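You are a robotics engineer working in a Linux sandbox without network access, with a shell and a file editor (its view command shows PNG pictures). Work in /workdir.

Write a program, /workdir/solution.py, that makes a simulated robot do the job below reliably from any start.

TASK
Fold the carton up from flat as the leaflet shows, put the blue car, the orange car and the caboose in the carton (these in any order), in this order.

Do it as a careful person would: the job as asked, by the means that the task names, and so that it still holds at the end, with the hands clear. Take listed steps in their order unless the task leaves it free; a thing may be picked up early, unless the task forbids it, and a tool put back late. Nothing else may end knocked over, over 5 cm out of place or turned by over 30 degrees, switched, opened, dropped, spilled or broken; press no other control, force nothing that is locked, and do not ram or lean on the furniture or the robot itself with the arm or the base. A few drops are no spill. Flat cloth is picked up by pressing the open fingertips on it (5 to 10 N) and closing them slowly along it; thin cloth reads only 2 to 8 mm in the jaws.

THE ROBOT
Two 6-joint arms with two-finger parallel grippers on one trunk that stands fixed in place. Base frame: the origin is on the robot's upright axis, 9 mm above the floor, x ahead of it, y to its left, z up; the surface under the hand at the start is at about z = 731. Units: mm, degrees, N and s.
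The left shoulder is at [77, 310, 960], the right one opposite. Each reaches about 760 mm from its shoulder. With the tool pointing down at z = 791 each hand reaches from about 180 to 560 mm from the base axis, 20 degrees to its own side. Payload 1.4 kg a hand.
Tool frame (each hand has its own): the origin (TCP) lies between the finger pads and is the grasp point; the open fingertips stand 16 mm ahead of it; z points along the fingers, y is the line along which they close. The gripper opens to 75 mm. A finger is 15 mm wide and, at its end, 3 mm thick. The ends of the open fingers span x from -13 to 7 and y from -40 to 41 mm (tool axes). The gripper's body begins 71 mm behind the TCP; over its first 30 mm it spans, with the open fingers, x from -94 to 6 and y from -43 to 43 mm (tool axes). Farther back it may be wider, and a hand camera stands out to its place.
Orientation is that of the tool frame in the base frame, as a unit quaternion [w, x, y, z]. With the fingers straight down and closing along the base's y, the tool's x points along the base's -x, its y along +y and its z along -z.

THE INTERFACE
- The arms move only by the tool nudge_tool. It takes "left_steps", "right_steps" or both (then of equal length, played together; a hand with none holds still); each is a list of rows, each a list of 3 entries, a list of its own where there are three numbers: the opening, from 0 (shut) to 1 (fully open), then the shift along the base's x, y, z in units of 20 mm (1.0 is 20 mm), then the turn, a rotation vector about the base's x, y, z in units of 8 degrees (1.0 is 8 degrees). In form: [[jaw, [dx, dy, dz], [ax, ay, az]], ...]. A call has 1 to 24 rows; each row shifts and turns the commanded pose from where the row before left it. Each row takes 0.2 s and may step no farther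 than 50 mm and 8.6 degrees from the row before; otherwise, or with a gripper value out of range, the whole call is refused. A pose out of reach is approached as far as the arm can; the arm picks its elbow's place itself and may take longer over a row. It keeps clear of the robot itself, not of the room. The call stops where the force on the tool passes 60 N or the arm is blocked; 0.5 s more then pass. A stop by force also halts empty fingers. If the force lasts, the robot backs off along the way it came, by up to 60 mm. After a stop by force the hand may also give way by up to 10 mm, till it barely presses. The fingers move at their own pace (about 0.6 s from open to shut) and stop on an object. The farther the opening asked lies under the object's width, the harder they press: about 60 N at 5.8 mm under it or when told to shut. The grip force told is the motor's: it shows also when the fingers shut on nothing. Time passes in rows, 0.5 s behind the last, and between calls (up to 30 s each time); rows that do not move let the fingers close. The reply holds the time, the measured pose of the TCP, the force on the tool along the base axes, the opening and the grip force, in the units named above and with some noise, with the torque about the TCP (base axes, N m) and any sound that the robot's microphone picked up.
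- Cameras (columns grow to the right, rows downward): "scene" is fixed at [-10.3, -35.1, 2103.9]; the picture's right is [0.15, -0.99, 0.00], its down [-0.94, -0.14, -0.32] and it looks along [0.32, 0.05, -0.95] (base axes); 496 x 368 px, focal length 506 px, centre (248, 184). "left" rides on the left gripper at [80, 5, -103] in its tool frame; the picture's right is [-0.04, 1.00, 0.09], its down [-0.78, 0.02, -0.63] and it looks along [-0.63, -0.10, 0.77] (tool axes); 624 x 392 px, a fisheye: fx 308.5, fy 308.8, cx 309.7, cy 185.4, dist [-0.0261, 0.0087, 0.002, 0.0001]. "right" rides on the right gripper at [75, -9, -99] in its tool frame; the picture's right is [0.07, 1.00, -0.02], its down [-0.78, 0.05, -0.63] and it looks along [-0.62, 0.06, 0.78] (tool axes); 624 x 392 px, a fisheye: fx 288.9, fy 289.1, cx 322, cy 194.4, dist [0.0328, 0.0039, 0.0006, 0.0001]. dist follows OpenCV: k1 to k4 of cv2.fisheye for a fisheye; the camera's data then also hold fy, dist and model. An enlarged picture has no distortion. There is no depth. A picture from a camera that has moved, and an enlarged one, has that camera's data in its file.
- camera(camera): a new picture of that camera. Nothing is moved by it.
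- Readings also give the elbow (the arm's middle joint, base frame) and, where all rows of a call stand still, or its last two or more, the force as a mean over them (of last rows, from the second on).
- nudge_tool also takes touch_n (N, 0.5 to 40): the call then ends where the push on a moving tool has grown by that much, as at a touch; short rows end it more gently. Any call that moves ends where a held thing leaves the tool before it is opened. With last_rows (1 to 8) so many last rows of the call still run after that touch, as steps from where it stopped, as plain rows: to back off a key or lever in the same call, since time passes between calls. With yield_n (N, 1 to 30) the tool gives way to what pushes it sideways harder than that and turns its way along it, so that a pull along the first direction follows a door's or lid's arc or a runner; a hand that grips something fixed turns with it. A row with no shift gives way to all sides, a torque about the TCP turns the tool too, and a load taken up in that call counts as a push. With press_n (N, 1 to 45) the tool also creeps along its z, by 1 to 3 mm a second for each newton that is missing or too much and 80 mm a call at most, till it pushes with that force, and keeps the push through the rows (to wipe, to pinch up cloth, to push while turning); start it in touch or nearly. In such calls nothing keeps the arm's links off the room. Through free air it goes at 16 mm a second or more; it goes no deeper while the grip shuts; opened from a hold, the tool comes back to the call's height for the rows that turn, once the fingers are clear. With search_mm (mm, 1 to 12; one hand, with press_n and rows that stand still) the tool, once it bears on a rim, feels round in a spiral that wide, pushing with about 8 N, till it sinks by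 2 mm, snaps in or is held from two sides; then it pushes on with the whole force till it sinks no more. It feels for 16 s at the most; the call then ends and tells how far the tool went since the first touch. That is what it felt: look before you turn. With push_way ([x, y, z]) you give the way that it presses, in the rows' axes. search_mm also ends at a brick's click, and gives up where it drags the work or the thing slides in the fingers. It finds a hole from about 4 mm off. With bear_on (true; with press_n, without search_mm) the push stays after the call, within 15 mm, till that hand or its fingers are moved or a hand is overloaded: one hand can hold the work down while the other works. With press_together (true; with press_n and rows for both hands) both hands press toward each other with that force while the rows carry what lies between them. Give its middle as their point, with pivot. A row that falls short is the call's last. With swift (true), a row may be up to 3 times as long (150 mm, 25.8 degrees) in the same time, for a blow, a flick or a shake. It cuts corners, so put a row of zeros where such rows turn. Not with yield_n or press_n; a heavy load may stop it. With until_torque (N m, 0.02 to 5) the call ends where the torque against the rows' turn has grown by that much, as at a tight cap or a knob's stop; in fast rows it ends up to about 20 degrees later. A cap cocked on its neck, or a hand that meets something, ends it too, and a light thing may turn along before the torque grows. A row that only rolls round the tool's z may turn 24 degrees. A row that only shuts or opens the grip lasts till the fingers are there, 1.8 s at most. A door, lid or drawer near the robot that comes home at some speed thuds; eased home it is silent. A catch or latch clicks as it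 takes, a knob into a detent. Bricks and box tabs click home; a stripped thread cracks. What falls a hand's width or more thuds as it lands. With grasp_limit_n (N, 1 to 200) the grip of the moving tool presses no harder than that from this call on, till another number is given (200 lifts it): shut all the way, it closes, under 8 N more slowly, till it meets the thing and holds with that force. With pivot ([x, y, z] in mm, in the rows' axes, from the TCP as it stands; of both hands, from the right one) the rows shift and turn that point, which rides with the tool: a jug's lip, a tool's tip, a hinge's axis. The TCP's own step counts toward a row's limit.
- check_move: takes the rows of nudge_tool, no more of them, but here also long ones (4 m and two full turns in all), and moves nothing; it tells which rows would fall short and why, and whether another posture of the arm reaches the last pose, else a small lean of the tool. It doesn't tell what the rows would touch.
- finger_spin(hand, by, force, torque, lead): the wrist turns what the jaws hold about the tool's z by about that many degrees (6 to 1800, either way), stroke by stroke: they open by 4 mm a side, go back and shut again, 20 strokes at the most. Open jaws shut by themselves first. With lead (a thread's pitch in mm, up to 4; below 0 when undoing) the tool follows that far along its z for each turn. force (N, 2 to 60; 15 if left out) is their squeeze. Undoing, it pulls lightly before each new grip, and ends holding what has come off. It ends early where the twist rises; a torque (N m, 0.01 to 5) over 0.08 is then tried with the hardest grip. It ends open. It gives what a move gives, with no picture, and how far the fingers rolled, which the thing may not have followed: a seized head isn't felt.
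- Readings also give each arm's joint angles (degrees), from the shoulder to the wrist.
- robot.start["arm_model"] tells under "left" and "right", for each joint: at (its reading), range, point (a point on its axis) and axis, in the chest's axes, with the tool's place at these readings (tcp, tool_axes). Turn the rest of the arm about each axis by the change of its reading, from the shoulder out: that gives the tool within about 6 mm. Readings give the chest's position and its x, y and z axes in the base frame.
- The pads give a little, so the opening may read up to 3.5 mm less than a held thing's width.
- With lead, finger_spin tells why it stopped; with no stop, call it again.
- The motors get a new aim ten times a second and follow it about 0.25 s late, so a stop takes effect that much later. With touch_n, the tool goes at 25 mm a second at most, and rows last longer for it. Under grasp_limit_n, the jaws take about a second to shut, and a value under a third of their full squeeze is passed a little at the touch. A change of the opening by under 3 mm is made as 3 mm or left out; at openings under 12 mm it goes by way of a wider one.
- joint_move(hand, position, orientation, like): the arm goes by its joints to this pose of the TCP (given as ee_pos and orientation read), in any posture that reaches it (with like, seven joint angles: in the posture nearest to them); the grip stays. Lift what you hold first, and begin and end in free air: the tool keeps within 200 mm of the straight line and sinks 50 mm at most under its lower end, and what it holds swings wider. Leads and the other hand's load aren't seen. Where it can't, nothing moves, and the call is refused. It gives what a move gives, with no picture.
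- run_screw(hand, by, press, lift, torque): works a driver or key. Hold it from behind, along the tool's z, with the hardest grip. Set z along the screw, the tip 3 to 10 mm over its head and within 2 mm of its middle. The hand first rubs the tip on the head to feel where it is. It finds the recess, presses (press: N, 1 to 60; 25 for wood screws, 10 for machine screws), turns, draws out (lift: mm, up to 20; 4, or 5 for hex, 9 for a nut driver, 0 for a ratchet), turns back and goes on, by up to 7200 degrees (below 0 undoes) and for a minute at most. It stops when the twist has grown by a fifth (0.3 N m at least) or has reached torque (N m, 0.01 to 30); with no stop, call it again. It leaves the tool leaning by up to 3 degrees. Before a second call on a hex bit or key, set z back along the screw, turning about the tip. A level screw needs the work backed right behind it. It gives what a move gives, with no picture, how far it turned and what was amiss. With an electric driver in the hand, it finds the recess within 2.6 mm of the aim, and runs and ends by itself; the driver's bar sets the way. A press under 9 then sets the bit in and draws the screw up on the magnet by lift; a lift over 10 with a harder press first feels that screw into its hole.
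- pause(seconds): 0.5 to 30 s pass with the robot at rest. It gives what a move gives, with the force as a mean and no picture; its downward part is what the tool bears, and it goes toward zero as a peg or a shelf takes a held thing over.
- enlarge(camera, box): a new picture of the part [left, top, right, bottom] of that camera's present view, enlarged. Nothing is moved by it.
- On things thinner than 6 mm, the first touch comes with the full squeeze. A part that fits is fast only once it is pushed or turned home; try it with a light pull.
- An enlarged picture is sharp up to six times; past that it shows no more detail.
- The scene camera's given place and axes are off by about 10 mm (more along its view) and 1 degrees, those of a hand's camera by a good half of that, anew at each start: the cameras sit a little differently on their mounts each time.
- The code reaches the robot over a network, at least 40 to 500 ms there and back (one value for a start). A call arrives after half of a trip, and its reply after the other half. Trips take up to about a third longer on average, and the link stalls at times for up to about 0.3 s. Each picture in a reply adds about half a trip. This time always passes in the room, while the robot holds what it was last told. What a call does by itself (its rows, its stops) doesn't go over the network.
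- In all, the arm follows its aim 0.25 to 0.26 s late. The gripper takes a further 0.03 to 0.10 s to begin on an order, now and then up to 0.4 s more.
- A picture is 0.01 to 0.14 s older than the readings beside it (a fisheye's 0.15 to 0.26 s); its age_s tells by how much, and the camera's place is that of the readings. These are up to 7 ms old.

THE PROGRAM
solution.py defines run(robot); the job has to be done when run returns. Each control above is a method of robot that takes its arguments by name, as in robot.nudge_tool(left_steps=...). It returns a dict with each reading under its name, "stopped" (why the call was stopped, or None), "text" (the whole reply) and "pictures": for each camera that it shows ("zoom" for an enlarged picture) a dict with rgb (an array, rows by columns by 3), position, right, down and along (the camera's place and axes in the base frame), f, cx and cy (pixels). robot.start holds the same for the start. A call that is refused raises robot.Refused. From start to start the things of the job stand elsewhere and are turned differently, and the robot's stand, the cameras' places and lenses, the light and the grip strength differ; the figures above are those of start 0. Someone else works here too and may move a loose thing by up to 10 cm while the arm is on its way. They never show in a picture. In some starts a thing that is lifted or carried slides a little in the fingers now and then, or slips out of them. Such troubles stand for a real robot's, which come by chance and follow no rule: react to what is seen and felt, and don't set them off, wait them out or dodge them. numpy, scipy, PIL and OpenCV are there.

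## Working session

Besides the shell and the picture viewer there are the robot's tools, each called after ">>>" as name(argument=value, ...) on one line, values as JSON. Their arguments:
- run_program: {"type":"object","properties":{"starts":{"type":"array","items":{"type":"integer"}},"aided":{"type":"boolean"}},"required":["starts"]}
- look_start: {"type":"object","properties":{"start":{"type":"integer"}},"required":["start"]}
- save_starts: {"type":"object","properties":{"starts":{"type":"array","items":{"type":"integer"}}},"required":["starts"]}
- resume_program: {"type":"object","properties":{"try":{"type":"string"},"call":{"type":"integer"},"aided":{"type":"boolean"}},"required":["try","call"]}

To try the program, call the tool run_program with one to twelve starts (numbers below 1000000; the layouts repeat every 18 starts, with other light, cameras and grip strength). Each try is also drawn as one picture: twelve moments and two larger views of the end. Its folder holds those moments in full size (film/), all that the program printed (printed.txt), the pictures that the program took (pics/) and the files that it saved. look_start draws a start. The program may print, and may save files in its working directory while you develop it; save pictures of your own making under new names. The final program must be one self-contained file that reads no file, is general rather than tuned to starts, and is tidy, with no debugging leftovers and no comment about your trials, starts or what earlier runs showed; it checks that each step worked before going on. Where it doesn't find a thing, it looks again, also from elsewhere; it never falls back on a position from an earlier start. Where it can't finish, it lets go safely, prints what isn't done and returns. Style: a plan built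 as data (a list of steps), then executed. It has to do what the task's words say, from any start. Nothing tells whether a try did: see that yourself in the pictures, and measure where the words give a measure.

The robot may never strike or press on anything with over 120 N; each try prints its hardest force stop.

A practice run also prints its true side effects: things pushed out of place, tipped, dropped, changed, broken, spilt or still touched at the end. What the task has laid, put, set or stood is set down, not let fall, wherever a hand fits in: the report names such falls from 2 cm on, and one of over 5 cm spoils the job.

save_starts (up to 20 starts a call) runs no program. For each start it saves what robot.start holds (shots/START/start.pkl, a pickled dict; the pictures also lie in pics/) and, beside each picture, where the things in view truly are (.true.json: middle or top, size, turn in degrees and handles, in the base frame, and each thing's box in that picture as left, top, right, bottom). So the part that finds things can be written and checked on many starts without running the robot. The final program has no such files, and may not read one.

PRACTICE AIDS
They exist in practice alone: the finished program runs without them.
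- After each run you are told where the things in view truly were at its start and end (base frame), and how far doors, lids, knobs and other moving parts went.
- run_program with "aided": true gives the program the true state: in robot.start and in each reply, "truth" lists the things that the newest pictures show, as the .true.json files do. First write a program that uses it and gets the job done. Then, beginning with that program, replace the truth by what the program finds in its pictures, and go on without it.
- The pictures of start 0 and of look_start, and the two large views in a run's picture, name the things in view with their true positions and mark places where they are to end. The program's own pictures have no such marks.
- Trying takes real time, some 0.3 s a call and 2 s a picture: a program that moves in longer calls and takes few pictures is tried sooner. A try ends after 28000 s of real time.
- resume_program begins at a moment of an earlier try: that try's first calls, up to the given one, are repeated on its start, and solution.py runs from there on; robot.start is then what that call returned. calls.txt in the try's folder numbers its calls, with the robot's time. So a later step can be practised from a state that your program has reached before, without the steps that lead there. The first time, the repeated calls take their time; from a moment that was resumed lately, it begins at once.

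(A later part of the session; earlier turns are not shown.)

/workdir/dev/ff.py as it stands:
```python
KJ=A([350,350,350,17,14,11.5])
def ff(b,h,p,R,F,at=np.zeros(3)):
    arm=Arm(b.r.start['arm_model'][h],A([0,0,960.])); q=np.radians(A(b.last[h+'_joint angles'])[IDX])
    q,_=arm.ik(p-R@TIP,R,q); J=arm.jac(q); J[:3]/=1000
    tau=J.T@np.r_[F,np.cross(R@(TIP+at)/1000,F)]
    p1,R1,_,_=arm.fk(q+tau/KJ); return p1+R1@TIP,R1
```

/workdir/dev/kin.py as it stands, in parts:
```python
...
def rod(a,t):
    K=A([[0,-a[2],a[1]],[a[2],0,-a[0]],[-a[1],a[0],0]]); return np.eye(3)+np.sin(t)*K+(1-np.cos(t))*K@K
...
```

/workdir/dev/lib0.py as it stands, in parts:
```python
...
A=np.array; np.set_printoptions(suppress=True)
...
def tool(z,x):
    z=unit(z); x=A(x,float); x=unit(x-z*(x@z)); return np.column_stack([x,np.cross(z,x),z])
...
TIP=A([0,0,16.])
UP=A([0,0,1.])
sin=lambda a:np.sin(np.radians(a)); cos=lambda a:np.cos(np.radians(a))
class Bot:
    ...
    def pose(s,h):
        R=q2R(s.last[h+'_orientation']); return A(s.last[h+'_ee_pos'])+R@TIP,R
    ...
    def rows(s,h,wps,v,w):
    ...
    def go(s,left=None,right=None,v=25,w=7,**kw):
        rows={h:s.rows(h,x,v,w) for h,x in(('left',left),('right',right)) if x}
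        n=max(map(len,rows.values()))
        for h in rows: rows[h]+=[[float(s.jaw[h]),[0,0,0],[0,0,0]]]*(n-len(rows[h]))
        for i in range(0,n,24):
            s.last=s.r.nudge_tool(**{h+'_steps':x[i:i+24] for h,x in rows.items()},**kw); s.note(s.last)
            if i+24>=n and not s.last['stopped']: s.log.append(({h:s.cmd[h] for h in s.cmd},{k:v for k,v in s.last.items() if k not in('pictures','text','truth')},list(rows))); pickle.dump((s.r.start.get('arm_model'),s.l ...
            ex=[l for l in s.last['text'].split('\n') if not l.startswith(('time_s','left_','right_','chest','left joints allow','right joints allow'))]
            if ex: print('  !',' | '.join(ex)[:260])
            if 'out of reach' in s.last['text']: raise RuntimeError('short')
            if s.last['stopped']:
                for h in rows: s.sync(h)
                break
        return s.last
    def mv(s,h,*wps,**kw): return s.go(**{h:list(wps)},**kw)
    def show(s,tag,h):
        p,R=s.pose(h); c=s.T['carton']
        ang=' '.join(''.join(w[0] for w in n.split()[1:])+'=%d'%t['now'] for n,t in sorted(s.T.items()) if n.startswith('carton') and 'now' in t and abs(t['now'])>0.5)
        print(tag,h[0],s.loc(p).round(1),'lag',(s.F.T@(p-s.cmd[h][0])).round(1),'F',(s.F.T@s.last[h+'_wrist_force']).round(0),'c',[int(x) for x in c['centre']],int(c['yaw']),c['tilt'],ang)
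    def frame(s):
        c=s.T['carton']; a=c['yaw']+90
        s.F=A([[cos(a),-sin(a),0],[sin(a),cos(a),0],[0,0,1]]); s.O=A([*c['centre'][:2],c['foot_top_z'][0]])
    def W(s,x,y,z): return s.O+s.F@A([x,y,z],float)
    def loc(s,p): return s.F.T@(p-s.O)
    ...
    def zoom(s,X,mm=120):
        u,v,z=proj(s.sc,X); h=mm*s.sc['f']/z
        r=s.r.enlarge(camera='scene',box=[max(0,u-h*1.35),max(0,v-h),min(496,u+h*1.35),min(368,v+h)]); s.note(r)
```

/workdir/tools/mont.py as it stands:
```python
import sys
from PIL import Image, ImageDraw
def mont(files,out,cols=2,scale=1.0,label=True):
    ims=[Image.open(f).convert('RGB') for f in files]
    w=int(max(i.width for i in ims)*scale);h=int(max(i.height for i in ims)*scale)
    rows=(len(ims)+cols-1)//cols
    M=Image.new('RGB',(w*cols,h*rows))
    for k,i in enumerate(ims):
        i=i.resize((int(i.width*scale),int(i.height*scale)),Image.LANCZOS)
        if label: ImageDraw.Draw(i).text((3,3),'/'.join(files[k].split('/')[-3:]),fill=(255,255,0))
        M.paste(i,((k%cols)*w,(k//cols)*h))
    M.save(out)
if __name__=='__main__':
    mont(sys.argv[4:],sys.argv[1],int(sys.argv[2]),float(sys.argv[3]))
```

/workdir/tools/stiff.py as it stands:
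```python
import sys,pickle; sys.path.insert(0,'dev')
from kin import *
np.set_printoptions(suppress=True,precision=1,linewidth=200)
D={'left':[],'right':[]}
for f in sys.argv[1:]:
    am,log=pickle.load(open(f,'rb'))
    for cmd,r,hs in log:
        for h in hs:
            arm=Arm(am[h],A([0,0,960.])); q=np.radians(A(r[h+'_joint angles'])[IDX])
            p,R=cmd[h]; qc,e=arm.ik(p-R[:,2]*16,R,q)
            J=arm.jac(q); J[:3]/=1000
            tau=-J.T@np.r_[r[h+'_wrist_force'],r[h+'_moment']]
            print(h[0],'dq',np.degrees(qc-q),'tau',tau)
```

```bash
cd /workdir
cat > dev/e7.py <<'EOF'
X,Y,Z=np.eye(3)
def rot(a,deg): return rod(A(a,float),np.radians(deg))
def fpos(b,h,at):
    p,R=b.pose(h); return b.loc(p+R@at)
def aim(b,h,pt,R,at,F=(0,0,0)):
    Rw=b.F@R
    return ff(b,h,b.W(*pt)-Rw@at,Rw,b.F@A(F,float),at)
def sh(b,t,h,at):
    c=b.T['carton']
    ang=' '.join(''.join(w[0] for w in n.split()[1:])+'=%d'%t['now'] for n,t in sorted(b.T.items()) if n.startswith('carton') and 'now' in t and abs(t['now'])>0.9)
    print(t,fpos(b,h,at).round(1),'c',b.loc(A(c['centre'])).round(0),int(c['yaw']),ang)
def hold(b,h,x,y,lean):
    s=1 if h=='left' else -1
    R=b.R([0,-s*sin(lean),-cos(lean)],[-1,0,0])
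    b.mv(h,(b.W(x,y,120),R,0),(b.W(x,y,10),))
    b.mv(h,(b.W(x,y,2),),(b.W(x,y,2)+R[:,2]*20-5*UP,),v=3); b.show('hold',h)
def wall(b,h,sx,y,tilt,side):
    s=1 if h=='left' else -1
    n=-sx*X
    R=rot(X,-s*side)@tool(n*sin(tilt)-Z*cos(tilt),s*Y)
    jaw=0.6
    at=A([0,-np.sign(R[:,1]@n)*37.5*jaw,0])
    P=lambda u,z:A([sx*u,y,z])
    b.mv(h,(*aim(b,h,P(148,110),R,at),jaw),aim(b,h,P(148,12),R,at))
    e=fpos(b,h,at)[0]*sx-148; u=148-e*0.7
    b.mv(h,aim(b,h,P(u,8),R,at),aim(b,h,P(u,-4),R,at),v=3); sh(b,'land',h,at)
    z0=fpos(b,h,at)[2]+1
    b.mv(h,aim(b,h,P(u,z0),R,at),aim(b,h,P(143,z0),R,at,n*10-Z*3),v=2); sh(b,'push',h,at)
    def arc(a,d,ft,fr):
        rad=-n*cos(a)+Z*sin(a); tan=n*sin(a)+Z*cos(a)
        p=P(81.5,z0)+61*rad+d*(n*sin(tilt)-Z*cos(tilt))
        if a>90-tilt: p=P(81.5,z0)+(61-d)*rad
        return aim(b,h,p,R,at,ft*tan-fr*rad)
    b.mv(h,arc(0,0,0,11),v=0.5); sh(b,'unload',h,at)
    b.mv(h,arc(8,0,3,11),v=2); sh(b,'8',h,at)
    b.mv(h,arc(20,0,4,11),arc(35,0,5,11),v=3); sh(b,'35',h,at)
    b.mv(h,aim(b,h,P(150,30),R,at),aim(b,h,P(150,z0+2),R,at),v=6); sh(b,'rel',h,at)
    b.mv(h,arc(12,12,0,7),arc(22,12,4,7),arc(35,12,5,5),arc(50,12,6,3),arc(65,12,7,1),v=4); sh(b,'65',h,at)
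    b.mv(h,*[arc(a,14,7,0) for a in range(75,156,10)],v=5); sh(b,'155',h,at)
    b.mv(h,*[arc(a,14,0,0) for a in range(140,55,-10)],aim(b,h,P(120,110),R,at),v=8); sh(b,'rel',h,at)
    b.zoom(b.W(0,0,30),170)
def ear(b,h,sx,sy,aw):
    R=tool([0,-sy*0.25,-1],[-1,0,0]); at=A([3,0,0])
    up=A([sx*cos(aw),0,sin(aw)]); inn=A([-sx*sin(aw),0,cos(aw)]); out=sy*Y
    def arc(e,ft=0,dz=0):
        p=A([sx*81.5,sy*107.5,1.5])+up*30+48*(out*cos(e)+inn*sin(e))+dz*Z
        return aim(b,h,p,R,at,ft*(inn*cos(e)-out*sin(e)))
    e0=-45 if sx<0 else -20
    b.mv(h,(*arc(e0,0,90),0),arc(e0))
    b.mv(h,*[arc(e,2.5) for e in range(0,91,15)],v=6); sh(b,'e90',h,at)
    b.mv(h,*[arc(e,2.5) for e in range(100,146,15)],v=6); sh(b,'e145',h,at)
    b.zoom(b.W(0,60,30),130)
    b.mv(h,*[arc(e,0) for e in range(130,50,-15)],arc(55,0,80),v=10); sh(b,'rel',h,at)
def run(robot):
    b=Bot(robot); b.frame(); W=b.W
    b.mv('left',(W(-60,250,200),))
    hold(b,'right',0,-60,30)
    wall(b,'left',-1,25,12,25)
    wall(b,'left',1,70,12,25)
    ear(b,'left',1,1,76)
    ear(b,'left',-1,1,76)
EOF
cat dev/kin.py dev/lib0.py dev/ff.py dev/e7.py > solution.py
```

```text
(no output)
```

>>> run_program(starts=[7], aided=true)

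```text
start 7: the program ran to its end; ended at 130 s after 41 calls; force stops 1, the hardest at 72 N; side effects: stock box is still touched; picture: runs/018_start7/film.png
truly, at the start (base frame, mm): carton middle [374.0, 164.0, 757.0], turned -85.0 degrees; blue car middle [480.0, -115.0, 780.0], turned 42.0 degrees; carton inside top [378.0, 165.0, 759.0], turned -85.0 degrees; orange car middle [344.0, -164.0, 781.0], turned 82.0 degrees; caboose middle [494.0, 480.0, 781.0], turned -152.0 degrees; stock box kit board middle [372.0, 167.0, 751.0], turned -89.0 degrees; carton left outer wall middle [362.0, 305.0, 757.0], turned to 0.0 degrees (shut 90.0, open 0.0); carton front wall middle [262.0, 155.0, 757.0], turned to -0.0 degrees (shut 90.0, open 0.0); carton left front ear middle [252.0, 299.0, 757.0], turned to 0.0 degrees (shut 90.0, open 0.0); carton left wall top middle [360.0, 339.0, 757.0], turned to -0.0 degrees (shut 90.0, open 0.0); carton right front ear middle [275.0, 11.0, 757.0], turned to 0.0 degrees (shut 90.0, open 0.0); carton left inner wall middle [357.0, 372.0, 757.0], turned to -0.0 degrees (shut 90.0, open 0.0); carton back wall middle [486.0, 173.0, 757.0], turned to -0.0 degrees (shut 90.0, open 0.0); carton right inner wall middle [391.0, -44.0, 757.0], turned to -0.0 degrees (shut 90.0, open 0.0); carton right wall top middle [388.0, -11.0, 757.0], turned to -0.0 degrees (shut 90.0, open 0.0); carton left back ear middle [473.0, 317.0, 757.0], turned to 0.0 degrees (shut 90.0, open 0.0)
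truly, at the end (base frame, mm): carton middle [382.0, 168.0, 757.0], turned -88.0 degrees; blue car middle [480.0, -115.0, 780.0], turned 42.0 degrees; carton inside top [386.0, 168.0, 759.0], turned -88.0 degrees; orange car middle [344.0, -164.0, 781.0], turned 82.0 degrees; caboose middle [494.0, 481.0, 781.0], turned -152.0 degrees; stock box kit board middle [372.0, 168.0, 751.0], turned -89.0 degrees; carton right outer wall middle [387.0, 26.0, 757.0], turned to 0.1 degrees (shut 90.0, open 0.0); carton right wall top middle [388.0, -8.0, 757.0], turned to -0.0 degrees (shut 90.0, open 0.0); carton front wall middle [270.0, 164.0, 757.0], turned to -0.0 degrees (shut 90.0, open 0.0); carton right front ear middle [277.0, 19.0, 757.0], turned to 0.1 degrees (shut 90.0, open 0.0); carton back wall middle [494.0, 172.0, 757.0], turned to -0.0 degrees (shut 90.0, open 0.0); carton right back ear middle [498.0, 27.0, 757.0], turned to 0.1 degrees (shut 90.0, open 0.0); carton right inner wall middle [390.0, -41.0, 757.0], turned to -0.0 degrees (shut 90.0, open 0.0); carton left front ear middle [266.0, 308.0, 757.0], turned to 0.0 degrees (shut 90.0, open 0.0); carton left outer wall middle [377.0, 309.0, 757.0], turned to 0.0 degrees (shut 90.0, open 0.0); carton left wall top middle [376.0, 343.0, 757.0], turned to -0.0 degrees (shut 90.0, open 0.0)
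truly, parts that move: carton left outer wall turns from 90 (shut) to 0 (open) degrees: 0 at the start, 0 to 0 on the way, 0 at the end; carton front wall turns from 90 (shut) to 0 (open) degrees: -0 at the start, -0 to -0 on the way, -0 at the end; carton left front ear turns from 90 (shut) to 0 (open) degrees: 0 at the start, 0 to 0 on the way, 0 at the end; carton left wall top turns from 90 (shut) to 0 (open) degrees: -0 at the start, -0 to -0 on the way, -0 at the end; carton right front ear turns from 90 (shut) to 0 (open) degrees: 0 at the start, 0 to 0.1 on the way, 0.1 at the end; carton left inner wall turns from 90 (shut) to 0 (open) degrees: -0 at the start, -0 to -0 on the way, -0 at the end; carton back wall turns from 90 (shut) to 0 (open) degrees: -0 at the start, -0 to -0 on the way, -0 at the end; carton right inner wall turns from 90 (shut) to 0 (open) degrees: -0 at the start, -0 to -0 on the way, -0 at the end
 hardest at 72 N | stopped in row 8 (left hand): the force on the tool passed its limit at 72 N (the readings are from after the stop); the commanded pose is now the measured one
land [-145.7   29.     2.5] c [0. 1. 1.] -85 
  ! stops so far: 1, the hardest at 72 N
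push [-141.7   29.4    3.6] c [0. 1. 1.] -85 
  ! stops so far: 1, the hardest at 72 N
unload [-140.6   29.6    3.6] c [0. 1. 1.] -85 
  ! stops so far: 1, the hardest at 72 N
8 [-95.7  15.   25.9] c [9. 2. 1.] -88 
  ! stops so far: 1, the hardest at 72 N
35 [-84.6  19.2  49.6] c [9. 2. 1.] -88 
  ! stops so far: 1, the hardest at 72 N
rel [-152.1   31.2    3.6] c [9. 2. 1.] -88 
  ! stops so far: 1, the hardest at 72 N
  ! stops so far: 1, the hardest at 72 N
65 [-71.2  20.8  56.2] c [9. 2. 1.] -88 
  ! stops so far: 1, the hardest at 72 N
155 [-33.7  32.5  20.5] c [9. 2. 1.] -88 
  ! stops so far: 1, the hardest at 72 N
  ! stops so far: 1, the hardest at 72 N
rel [-117.9   23.5  106.5] c [9. 2. 1.] -88 
  ! stops so far: 1, the hardest at 72 N
  ! stops so far: 1, the hardest at 72 N
land [147.8  72.1   3.1] c [9. 2. 1.] -88 
  ! stops so far: 1, the hardest at 72 N
  ! stops so far: 1, the hardest at 72 N
push [127.6  72.7   4.5] c [8. 2. 1.] -88 
  ! stops so far: 1, the hardest at 72 N
unload [97.7 75.6  7.6] c [8. 2. 1.] -88 
  ! stops so far: 1, the hardest at 72 N
8 [92.9 75.9 13.6] c [8. 2. 1.] -88 
  ! stops so far: 1, the hardest at 72 N
35 [81.  78.  39.5] c [8. 2. 1.] -88 
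  ! stops so far: 1, the hardest at 72 N
rel [149.1  71.1   8.3] c [8. 2. 1.] -88 
  ! stops so far: 1, the hardest at 72 N
  ! stops so far: 1, the hardest at 72 N
65 [74.  75.4 47.1] c [8. 2. 1.] -88 
  ! stops so far: 1, the hardest at 72 N
155 [23.6 76.9 19.2] c [8. 2. 1.] -88 
  ! stops so far: 1, the hardest at 72 N
  ! stops so far: 1, the hardest at 72 N
rel [122.1  72.9 107. ] c [8. 2. 1.] -88 
  ! stops so far: 1, the hardest at 72 N
  ! stops so far: 1, the hardest at 72 N
e90 [ 38.5 107.3  41.5] c [8. 3. 1.] -88 
  ! stops so far: 1, the hardest at 72 N
e145 [69.  66.2 37.8] c [8. 3. 1.] -88 
  ! stops so far: 1, the hardest at 72 N
rel [ 51.3 136.2 117.3] c [8. 3. 1.] -88 
  ! stops so far: 1, the hardest at 72 N
  ! stops so far: 1, the hardest at 72 N
  ! stops so far: 1, the hardest at 72 N
e90 [-40.4 107.2  42.2] c [8. 3. 1.] -88 
  ! stops so far: 1, the hardest at 72 N
e145 [-70.7  70.3  36.8] c [8. 3. 1.] -88 
  ! stops so far: 1, the hardest at 72 N
rel [-47.8 137.9 117. ] c [8. 3. 1.] -88
```

```bash
cd /workdir && head -3 runs/018_start7/printed.txt; head -9 runs/018_start7/calls.txt; python3 tools/stiff.py runs/018_start7/log.pkl | head -8; ls runs/018_start7/film;  python3 tools/mont.py tmp/a.png 2 1.3 runs/018_start7/film/0[12]*
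```

```text
hold r [ -4.8 -58.7  -1.6] lag [-4.8 -8.7 18.7] F [ -1. -21.  30.] c [374, 164, 757] -85 0 
  ! stops so far: 1, the hardest at 72 N | stopped in row 8 (left hand): the force on the tool passed its limit at 72 N (the readings are from after the stop); the commanded pose is now the measured one
land [-145.7   29.     2.5] c [0. 1. 1.] -85 
1 2.2 s nudge_tool
2 5.7 s nudge_tool
3 8.7 s nudge_tool
4 12.8 s nudge_tool
5 15.2 s nudge_tool
6 20.6 s nudge_tool
7 24.9 s nudge_tool
8 26.8 s nudge_tool
9 29.4 s nudge_tool
l dq [-0.5  0.2 -0.3  0.2 -0.5 -1.6] tau [ 0.3 -0.5 -1.7 -1.  -0.1 -0.1]
r dq [ 0.   0.7 -0.3 -1.3 -0.7 -0.4] tau [-0.   1.1  0.4 -0.1  0.2 -0.2]
r dq [ 1.2  1.6  1.  -5.4  2.5  0.5] tau [ 7.  12.4  3.7 -1.7  0.7  0.3]
l dq [ 0.   1.   0.  -3.5 -0.2 -0.5] tau [ 0.2  0.6  1.   0.4 -0.1  0. ]
l dq [-0.2  0.  -0.2 -7.4  3.5 -2.4] tau [-0.1  2.7  0.2 -1.5  0.6 -0.4]
l dq [-0.1 -0.3 -0.1 -8.9  3.6 -2.6] tau [-0.6  2.2 -1.7 -2.6  1.  -0.6]
l dq [-0.  -0.8  0.   0.8  0.1 -0.3] tau [-0.4 -1.3 -1.4 -0.5  0.4 -0.1]
l dq [-0.1 -1.2 -0.2  1.6 -0.2  0.2] tau [-0.3 -1.  -1.  -0.3  0.3 -0.1]
00_0s.png
01_13s.png
02_27s.png
03_39s.png
04_50s.png
05_63s.png
06_70s.png
07_82s.png
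08_93s.png
09_104s.png
10_121s.png
11_130s.png
```

View /workdir/tmp/a.png

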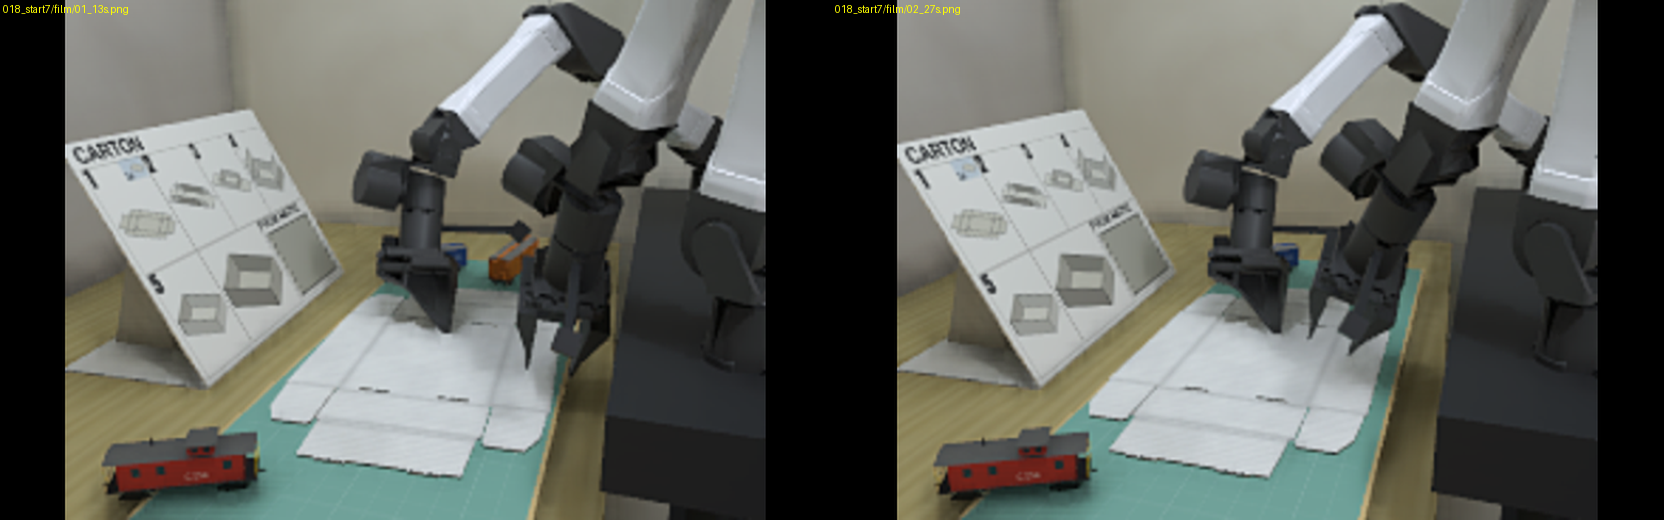

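```bash
cd /workdir
python3 - <<'EOF'
s=open('dev/lib0.py').read()
s=s.replace("'time_s','left_'","'time_s','stops so far','left_'")
open('dev/lib0.py','w').write(s)
s=open('dev/e7.py').read()
s=s.replace("    b.mv(h,(b.W(x,y,2),),(b.W(x,y,2)+R[:,2]*20-5*UP,),v=3); b.show('hold',h)","    land(b,h); b.mv(h,ff(b,h,*b.pose(h),-30*UP),v=3); b.show('hold',h)")
s=s.replace("def hold(","def land(b,h):\n    b.mv(h,(b.cmd[h][0]-22*UP,),v=1,touch_n=6); b.show('land',h)\ndef hold(")
i=s.index("    b.mv(h,aim(b,h,P(u,8)"); j=s.index("    b.mv(h,aim(b,h,P(150,30)")
s=s[:i]+'''    b.mv(h,aim(b,h,P(u,9),R,at)); land(b,h); sh(b,'land',h,at)
    R=b.F.T@b.pose(h)[1]; u,y,z0=fpos(b,h,at); u*=sx
    b.mv(h,aim(b,h,P(u,z0+1),R,at)); b.show('relieve',h)
    b.mv(h,aim(b,h,P(143,z0+1),R,at,n*4),v=2); sh(b,'push4',h,at); b.show('',h)
    b.mv(h,aim(b,h,P(142,z0+1),R,at,n*9-Z*2),v=2); sh(b,'push9',h,at); b.show('',h)
    b.r.enlarge(camera=h,box=[160,100,460,290])
    z0+=1
    def arc(a,d,ft,fr):
        rad=-n*cos(a)+Z*sin(a); tan=n*sin(a)+Z*cos(a)
        p=P(81.5,z0)+61*rad+d*(n*sin(tilt)-Z*cos(tilt))
        if a>90-tilt: p=P(81.5,z0)+(61-d)*rad
        return aim(b,h,p,R,at,ft*tan-fr*rad)
    for a,ft in((2,2),(6,3),(12,4),(20,5),(35,6)):
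        b.mv(h,arc(a,0,ft,9),v=1.5); sh(b,'a%d'%a,h,at)
        b.r.enlarge(camera=h,box=[160,100,460,290])
        if abs(fpos(b,h,at)[0])<120: raise SystemExit
'''+s[j:]
open('dev/e7.py','w').write(s)
EOF
cat dev/kin.py dev/lib0.py dev/ff.py dev/e7.py > solution.py
```

```text
(no output)
```

>>> run_program(starts=[7], aided=true)

```text
start 7: the program ran to its end; ended at 28 s after 13 calls; force stops 0; side effects: stock box is still touched; picture: runs/019_start7/film.png
truly, at the start (base frame, mm): carton middle [374.0, 164.0, 757.0], turned -85.0 degrees; blue car middle [480.0, -115.0, 780.0], turned 42.0 degrees; carton inside top [378.0, 165.0, 759.0], turned -85.0 degrees; orange car middle [344.0, -164.0, 781.0], turned 82.0 degrees; caboose middle [494.0, 480.0, 781.0], turned -152.0 degrees; stock box kit board middle [372.0, 167.0, 751.0], turned -89.0 degrees; carton left outer wall middle [362.0, 305.0, 757.0], turned to 0.0 degrees (shut 90.0, open 0.0); carton front wall middle [262.0, 155.0, 757.0], turned to -0.0 degrees (shut 90.0, open 0.0); carton left front ear middle [252.0, 299.0, 757.0], turned to 0.0 degrees (shut 90.0, open 0.0); carton left wall top middle [360.0, 339.0, 757.0], turned to -0.0 degrees (shut 90.0, open 0.0); carton right front ear middle [275.0, 11.0, 757.0], turned to 0.0 degrees (shut 90.0, open 0.0); carton left inner wall middle [357.0, 372.0, 757.0], turned to -0.0 degrees (shut 90.0, open 0.0); carton back wall middle [486.0, 173.0, 757.0], turned to -0.0 degrees (shut 90.0, open 0.0); carton right inner wall middle [391.0, -44.0, 757.0], turned to -0.0 degrees (shut 90.0, open 0.0); carton right wall top middle [388.0, -11.0, 757.0], turned to -0.0 degrees (shut 90.0, open 0.0); carton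 left back ear middle [473.0, 317.0, 757.0], turned to 0.0 degrees (shut 90.0, open 0.0)
truly, at the end (base frame, mm): carton middle [384.0, 164.0, 757.0], turned -88.0 degrees; blue car middle [480.0, -115.0, 780.0], turned 42.0 degrees; carton inside top [388.0, 164.0, 759.0], turned -88.0 degrees; orange car middle [344.0, -164.0, 781.0], turned 82.0 degrees; caboose middle [494.0, 480.0, 781.0], turned -152.0 degrees; carton front wall middle [272.0, 160.0, 757.0], turned to -0.0 degrees (shut 90.0, open 0.0); carton right outer wall middle [389.0, 23.0, 757.0], turned to 0.0 degrees (shut 90.0, open 0.0); stock box kit board middle [372.0, 167.0, 751.0], turned -89.0 degrees; carton right wall top middle [390.0, -11.0, 757.0], turned to -0.0 degrees (shut 90.0, open 0.0); carton left front ear middle [268.0, 305.0, 757.0], turned to 0.0 degrees (shut 90.0, open 0.0); carton right front ear middle [278.0, 16.0, 757.0], turned to 0.0 degrees (shut 90.0, open 0.0); carton right inner wall middle [391.0, -45.0, 757.0], turned to -0.0 degrees (shut 90.0, open 0.0); carton right back ear middle [500.0, 24.0, 757.0], turned to 0.0 degrees (shut 90.0, open 0.0); carton back wall middle [496.0, 168.0, 757.0], turned to 0.0 degrees (shut 90.0, open 0.0); carton left outer wall middle [379.0, 305.0, 757.0], turned to -0.0 degrees (shut 90.0, open 0.0); carton left wall top middle [378.0, 339.0, 757.0], turned to 0.0 degrees (shut 90.0, open 0.0)
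truly, parts that move: carton left outer wall turns from 90 (shut) to 0 (open) degrees: 0 at the start, 0 to 0 on the way, -0 at the end; carton front wall turns from 90 (shut) to 0 (open) degrees: -0 at the start, -0 to -0 on the way, -0 at the end; carton left front ear turns from 90 (shut) to 0 (open) degrees: 0 at the start, 0 to 0 on the way, 0 at the end; carton left wall top turns from 90 (shut) to 0 (open) degrees: -0 at the start, -0 to -0 on the way, 0 at the end; carton right front ear turns from 90 (shut) to 0 (open) degrees: 0 at the start, 0 to 0 on the way, 0 at the end; carton left inner wall turns from 90 (shut) to 0 (open) degrees: -0 at the start, -0 to -0 on the way, -0 at the end; carton back wall turns from 90 (shut) to 0 (open) degrees: -0 at the start, -0 to -0 on the way, 0 at the end; carton right inner wall turns from 90 (shut) to 0 (open) degrees: -0 at the start, -0 to -0 on the way, -0 at the end
  ! stopped in row 3 (right hand): the force on the tool changed by as much as was asked; the commanded pose now lies on the row's line, as far along as the tool got
land r [ -0.1 -62.6  10. ] lag [0. 0. 0.] F [ 4.  3. -1.] c [374, 164, 757] -85 0 
hold r [ -3.7 -71.4  -2.4] lag [ 1.5 37.8 31.3] F [ 2.  1. 20.] c [374, 164, 757] -85 0 
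  ! stopped in row 7 (left hand): the force on the tool changed by as much as was asked; the commanded pose now lies on the row's line, as far along as the tool got
land l [-122.6   29.1    8.2] lag [0. 0. 0.] F [1. 0. 8.] c [374, 164, 757] -85 0 
land [-144.5   26.8    4. ] c [0. 0. 1.] -85 
relieve l [-122.8   28.5    8.5] lag [-0.2 -0.6 -0.7] F [-1.  4.  3.] c [374, 164, 757] -85 0 
push4 [-138.4   23.3    4.4] c [ 1. -0.  1.] -86 
 l [-116.5   25.6    8.9] lag [-11.3  -0.4  -6.1] F [-8.  1.  1.] c [375, 164, 757] -86 0 
push9 [-126.7   22.6    7.2] c [10. -1.  1.] -88 
 l [-105.    24.9   12.7] lag [-18.5   0.4  -9.4] F [-6.  4.  6.] c [384, 164, 757] -88 0 
a2 [-105.7   14.7   17.1] c [10. -1.  1.] -88
```

```bash
cd /workdir && python3 tools/mont.py tmp/a.png 2 1 runs/019_start7/pics/*zoom.png runs/019_start7/film/1[01]*; python3 tools/stiff.py runs/019_start7/log.pkl
```

```text
l dq [-0.4  0.2 -0.3  0.1 -0.5 -1.6] tau [ 0.3 -0.6 -1.7 -1.  -0.1 -0.1]
r dq [ 0.1  0.6 -0.3 -1.2 -0.4 -0.5] tau [-0.1  0.7  0.1 -0.2  0.1 -0.1]
r dq [-0.1  1.9  0.5  3.6  9.3 -2.2] tau [ 0.5  9.7  5.7  1.1  1.7 -0.4]
l dq [-0.2  0.5  0.1 -2.7 -1.  -1. ] tau [-0.1  0.3  0.5  0.1  0.  -0. ]
l dq [-0.2  0.7 -0.2 -0.8 -0.9 -1.1] tau [-0.4 -0.5 -1.4 -0.8  0.3 -0.3]
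l dq [-0.1 -0.4  0.   0.3  0.1  0.2] tau [ 0.4  0.1 -0.6 -0.5 -0.3  0. ]
l dq [-0.1 -1.1 -0.1 -0.9  1.8 -0.9] tau [-0.8 -1.1 -2.9 -1.6  0.6 -0.3]
l dq [-0.  -1.  -0.2 -2.3  2.9 -1. ] tau [-0.1 -0.3 -2.1 -1.4  0.3 -0.3]
l dq [-0.3 -1.   0.   1.   0.8 -0.2] tau [ 0.2 -0.4  0.4  0.2 -0.   0. ]
```

View /workdir/tmp/a.png

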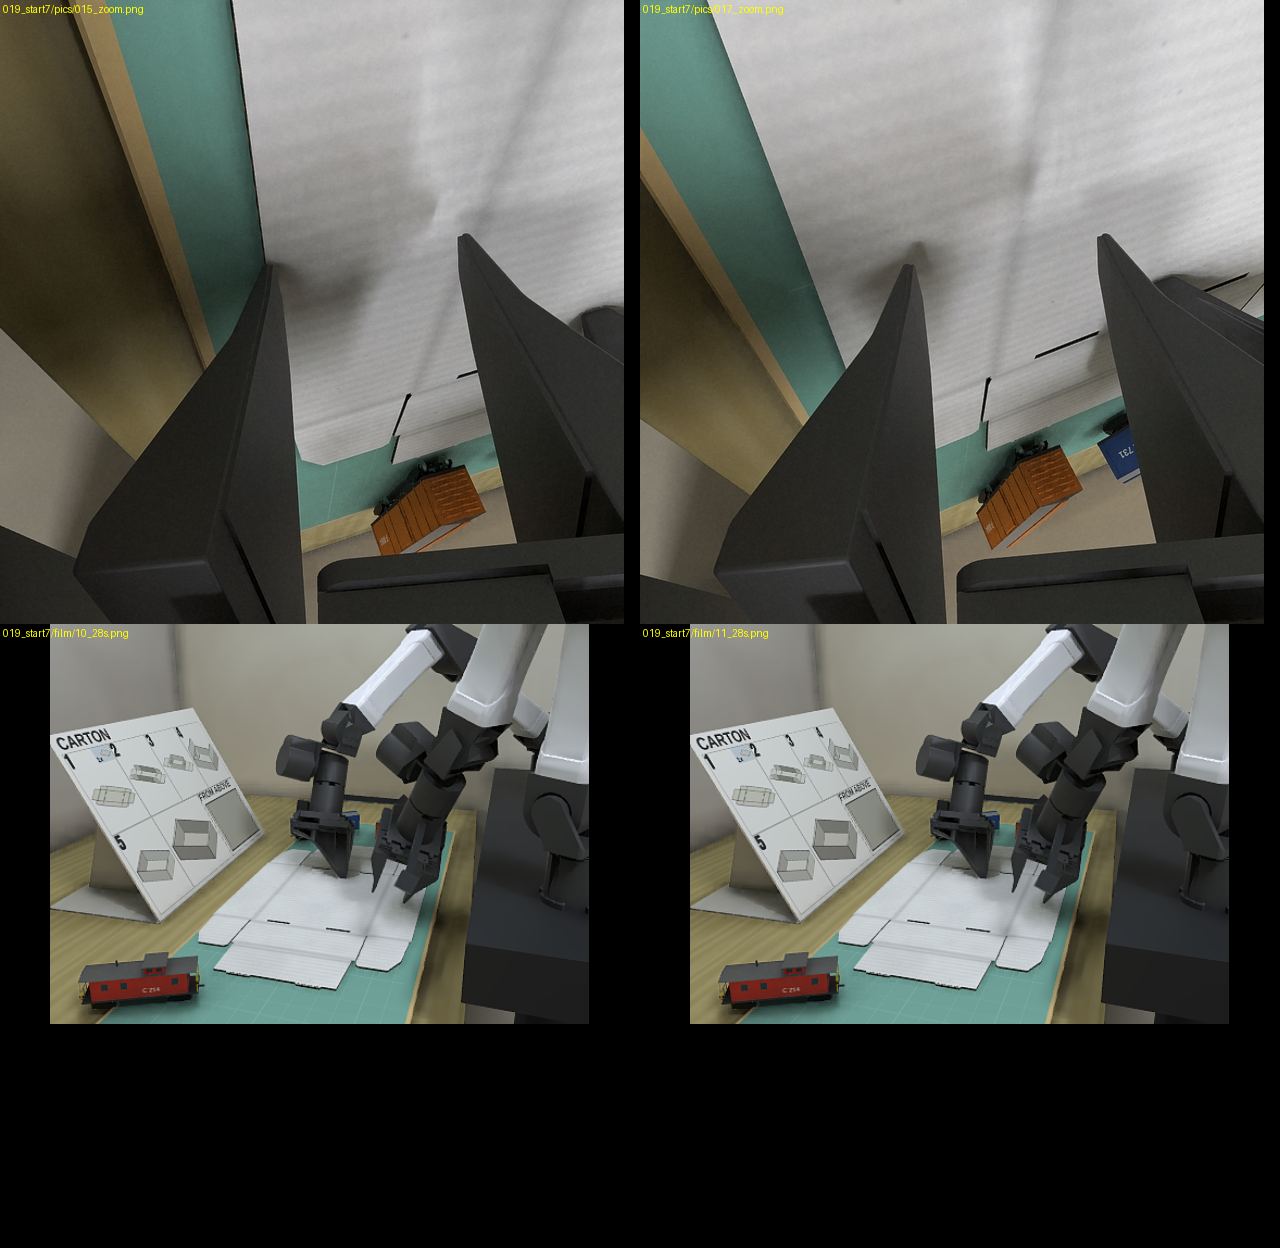

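```bash
cd /workdir
python3 - <<'EOF'
s=open('dev/lib0.py').read()
s=s.replace("'stops so far',","'stops so far','stopped in row',")
open('dev/lib0.py','w').write(s)
s=open('dev/e7.py').read()
s=s.replace("    b.mv(h,(b.cmd[h][0]-22*UP,),v=1,touch_n=6); b.show('land',h)","""    for k in range(6):
        p,R=b.cmd[h]
        r=b.mv(h,(p-16*UP,),v=1,touch_n=6)
        if r['stopped']: b.cmd[h]=(A([p[0],p[1],r[h+'_ee_pos'][2]+(R@TIP)[2]]),R)
        if r['stopped'] and b.loc(b.pose(h)[0])[2]<zmax: break""").replace("def land(b,h):","def land(b,h,zmax=7):")
open('dev/e7.py','w').write(s)
open('dev/c7.py','w').write(s[:s.index('def run(')])
EOF
cat > dev/e8.py <<'EOF'
def run(robot):
    b=Bot(robot); b.frame(); W=b.W; h='left'
    b.mv('right',(W(-50,-300,200),))
    sg=1
    for jaw,lean in((1,0),(0,25)):
        Rd=b.R([0,-sin(lean),-cos(lean)],[-1,0,0])
        for N in(4,8,16,30):
            b.mv(h,(W(0,0,25),Rd,jaw),(W(0,0,10),)); land(b,h)
            p,R=b.cmd[h]; p0=b.pose(h)[0]
            b.mv(h,ff(b,h,p,R,-N*UP),v=2); p1=b.pose(h)[0]; c0=A(b.T['carton']['centre'])
            s='jaw%d N%d z %.1f>%.1f Fz%.0f:'%(jaw,N,b.loc(p0)[2],b.loc(p1)[2],b.last[h+'_wrist_force'][2])
            if N in(4,30) and not jaw: b.r.enlarge(camera=h,box=[300,150,400,230])
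            for k in(0.3,0.5,0.7,0.9,1.2,1.6):
                b.mv(h,ff(b,h,p,R,-N*UP+b.F@X*sg*k*N),v=3)
                d=(b.F.T@(A(b.T['carton']['centre'])-c0))[0]; f=b.F.T@b.last[h+'_wrist_force']
                s+=' [%.1f tip%.0f c%.0f F%.0f/%.0f]'%(k,(b.F.T@(b.pose(h)[0]-p1))[0],d,f[0],f[2])
                if abs(d)>3 or k*N>14: break
            print(s); sg=-sg
            b.mv(h,(b.pose(h)[0],R),(b.pose(h)[0]+15*UP,),v=5)
EOF
cat dev/kin.py dev/lib0.py dev/ff.py dev/c7.py dev/e8.py > solution.py
```

```text
(no output)
```

>>> run_program(starts=[7], aided=true)

```text
start 7: the program ran to its end; ended at 135 s after 71 calls; force stops 0; side effects: the hand isn't clear of stock box; picture: runs/020_start7/film.png
truly, at the start (base frame, mm): carton middle [374.0, 164.0, 757.0], turned -85.0 degrees; blue car middle [480.0, -115.0, 780.0], turned 42.0 degrees; carton inside top [378.0, 165.0, 759.0], turned -85.0 degrees; orange car middle [344.0, -164.0, 781.0], turned 82.0 degrees; caboose middle [494.0, 480.0, 781.0], turned -152.0 degrees; stock box kit board middle [372.0, 167.0, 751.0], turned -89.0 degrees; carton left outer wall middle [362.0, 305.0, 757.0], turned to 0.0 degrees (shut 90.0, open 0.0); carton front wall middle [262.0, 155.0, 757.0], turned to -0.0 degrees (shut 90.0, open 0.0); carton left front ear middle [252.0, 299.0, 757.0], turned to 0.0 degrees (shut 90.0, open 0.0); carton left wall top middle [360.0, 339.0, 757.0], turned to -0.0 degrees (shut 90.0, open 0.0); carton right front ear middle [275.0, 11.0, 757.0], turned to 0.0 degrees (shut 90.0, open 0.0); carton left inner wall middle [357.0, 372.0, 757.0], turned to -0.0 degrees (shut 90.0, open 0.0); carton back wall middle [486.0, 173.0, 757.0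], turned to -0.0 degrees (shut 90.0, open 0.0); carton right inner wall middle [391.0, -44.0, 757.0], turned to -0.0 degrees (shut 90.0, open 0.0); carton right wall top middle [388.0, -11.0, 757.0], turned to -0.0 degrees (shut 90.0, open 0.0); carton left back ear middle [473.0, 317.0, 757.0], turned to 0.0 degrees (shut 90.0, open 0.0)
truly, at the end (base frame, mm): carton middle [373.0, 164.0, 757.0], turned -85.0 degrees; blue car middle [480.0, -115.0, 780.0], turned 42.0 degrees; carton inside top [377.0, 164.0, 759.0], turned -85.0 degrees; orange car middle [344.0, -165.0, 781.0], turned 82.0 degrees; caboose middle [494.0, 480.0, 781.0], turned -152.0 degrees; stock box kit board middle [372.0, 167.0, 751.0], turned -89.0 degrees; carton front wall middle [261.0, 155.0, 757.0], turned to 0.0 degrees (shut 90.0, open 0.0); carton back wall middle [485.0, 173.0, 757.0], turned to 0.0 degrees (shut 90.0, open 0.0); carton left outer wall middle [361.0, 305.0, 757.0], turned to 0.0 degrees (shut 90.0, open 0.0); carton right outer wall middle [384.0, 23.0, 757.0], turned to 0.0 degrees (shut 90.0, open 0.0); carton left wall top middle [359.0, 339.0, 757.0], turned to -0.0 degrees (shut 90.0, open 0.0); carton left front ear middle [251.0, 299.0, 757.0], turned to 0.0 degrees (shut 90.0, open 0.0); carton left back ear middle [472.0, 317.0, 757.0], turned to 0.0 degrees (shut 90.0, open 0.0); carton right front ear middle [274.0, 11.0, 757.0], turned to 0.0 degrees (shut 90.0, open 0.0); carton right wall top middle [387.0, -11.0, 757.0], turned to -0.0 degrees (shut 90.0, open 0.0); carton right back ear middle [495.0, 29.0, 757.0], turned to 0.0 degrees (shut 90.0, open 0.0)
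truly, parts that move: carton left outer wall turns from 90 (shut) to 0 (open) degrees: 0 at the start, 0 to 0 on the way, 0 at the end; carton front wall turns from 90 (shut) to 0 (open) degrees: -0 at the start, -0 to -0 on the way, 0 at the end; carton left front ear turns from 90 (shut) to 0 (open) degrees: 0 at the start, 0 to 0 on the way, 0 at the end; carton left wall top turns from 90 (shut) to 0 (open) degrees: -0 at the start, -0 to -0 on the way, -0 at the end; carton right front ear turns from 90 (shut) to 0 (open) degrees: 0 at the start, 0 to 0 on the way, 0 at the end; carton left inner wall turns from 90 (shut) to 0 (open) degrees: -0 at the start, -0 to -0 on the way, -0 at the end; carton back wall turns from 90 (shut) to 0 (open) degrees: -0 at the start, -0 to -0 on the way, 0 at the end; carton right inner wall turns from 90 (shut) to 0 (open) degrees: -0 at the start, -0 to -0 on the way, -0 at the end
jaw1 N4 z 2.3>2.4 Fz3: [0.3 tip1 c0 F1/5] [0.5 tip1 c0 F-6/3] [0.7 tip3 c0 F-6/3] [0.9 tip6 c0 F-5/3] [1.2 tip6 c0 F3/6] [1.6 tip7 c0 F-3/3]
jaw1 N8 z 2.6>2.1 Fz7: [0.3 tip-2 c0 F5/10] [0.5 tip-3 c0 F2/8] [0.7 tip-3 c0 F3/9] [0.9 tip-4 c0 F4/12] [1.2 tip-5 c0 F4/9] [1.6 tip-28 c0 F1/6]
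jaw1 N16 z 2.9>0.9 Fz15: [0.3 tip1 c0 F1/16] [0.5 tip3 c0 F-10/13] [0.7 tip4 c0 F-14/12] [0.9 tip6 c0 F-11/13]
jaw1 N30 z 2.7>0.1 Fz26: [0.3 tip-7 c0 F5/26] [0.5 tip-9 c0 F15/25]
jaw0 N4 z 2.4>1.9 Fz6: [0.3 tip0 c0 F3/4] [0.5 tip0 c0 F-3/5] [0.7 tip1 c0 F3/5] [0.9 tip1 c0 F-8/6] [1.2 tip3 c0 F3/5] [1.6 tip7 c0 F-5/4]
jaw0 N8 z 2.4>1.3 Fz7: [0.3 tip-1 c0 F-2/8] [0.5 tip-2 c0 F2/10] [0.7 tip-3 c0 F7/8] [0.9 tip-3 c0 F1/8] [1.2 tip-6 c0 F5/9] [1.6 tip-30 c-1 F5/5]
jaw0 N16 z 2.3>-0.0 Fz16: [0.3 tip1 c0 F-6/15] [0.5 tip2 c0 F-8/15] [0.7 tip3 c0 F-9/16] [0.9 tip4 c0 F-12/15]
jaw0 N30 z 2.5>-1.4 Fz25: [0.3 tip-6 c0 F5/26] [0.5 tip-8 c0 F11/22]
```

```bash
cd /workdir; cat > dev/e9.py <<'EOF'
def run(robot):
    b=Bot(robot); b.frame(); W=b.W; h='left'; g='right'
    b.mv('left',(W(-60,250,200),))
    tilt=10; n=X; jaw=0.6; y=15
    R=rot(X,-15)@tool(n*sin(tilt)-Z*cos(tilt),Y)
    at=A([5,-np.sign(R[:,1]@n)*37.5*jaw,0])
    P=lambda u,z:A([-u,y,z])
    Rd=b.R([-0.2,sin(25),-cos(25)],[-1,0,0])
    for N in(8,14,20,30):
        b.frame()
        b.mv(g,(W(20,-70,25),Rd,0),(W(20,-70,10),)); land(b,g)
        p,Rg=b.cmd[g]; p0=b.pose(g)[0]
        b.mv(g,ff(b,g,p,Rg,-N*UP),v=2); p1=b.pose(g)[0]; c0=A(b.T['carton']['centre'])
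        s='N%d z %.1f>%.1f Fz%.0f:'%(N,b.loc(p0)[2],b.loc(p1)[2],b.last[g+'_wrist_force'][2])
        b.zoom(p1,25)
        b.mv(h,(*aim(b,h,P(147,30),R,at),jaw),aim(b,h,P(147,8),R,at)); land(b,h,5)
        z0=fpos(b,h,at)[2]+0.5; s+=str(fpos(b,h,at).round(1))
        for f in(3,6,9,12,15):
            b.mv(h,aim(b,h,P(143,z0),R,at,n*f-Z*1),v=2)
            d=(b.F.T@(A(b.T['carton']['centre'])-c0))[0]; F=b.F.T@b.last[h+'_wrist_force']; q=fpos(b,h,at)
            s+=' [%d tip%.0f/%.1f c%.0f F%.0f/%.0f]'%(f,q[0],q[2],d,F[0],F[2])
            if abs(d)>3 or q[0]>-130: break
        print(s)
        b.mv(h,aim(b,h,P(150,z0+1),R,at),aim(b,h,P(150,20),R,at),v=5)
        b.mv(g,(p,Rg),(p+15*UP,),v=5)
EOF
cat dev/kin.py dev/lib0.py dev/ff.py dev/c7.py dev/e9.py > solution.py
```

```text
(no output)
```

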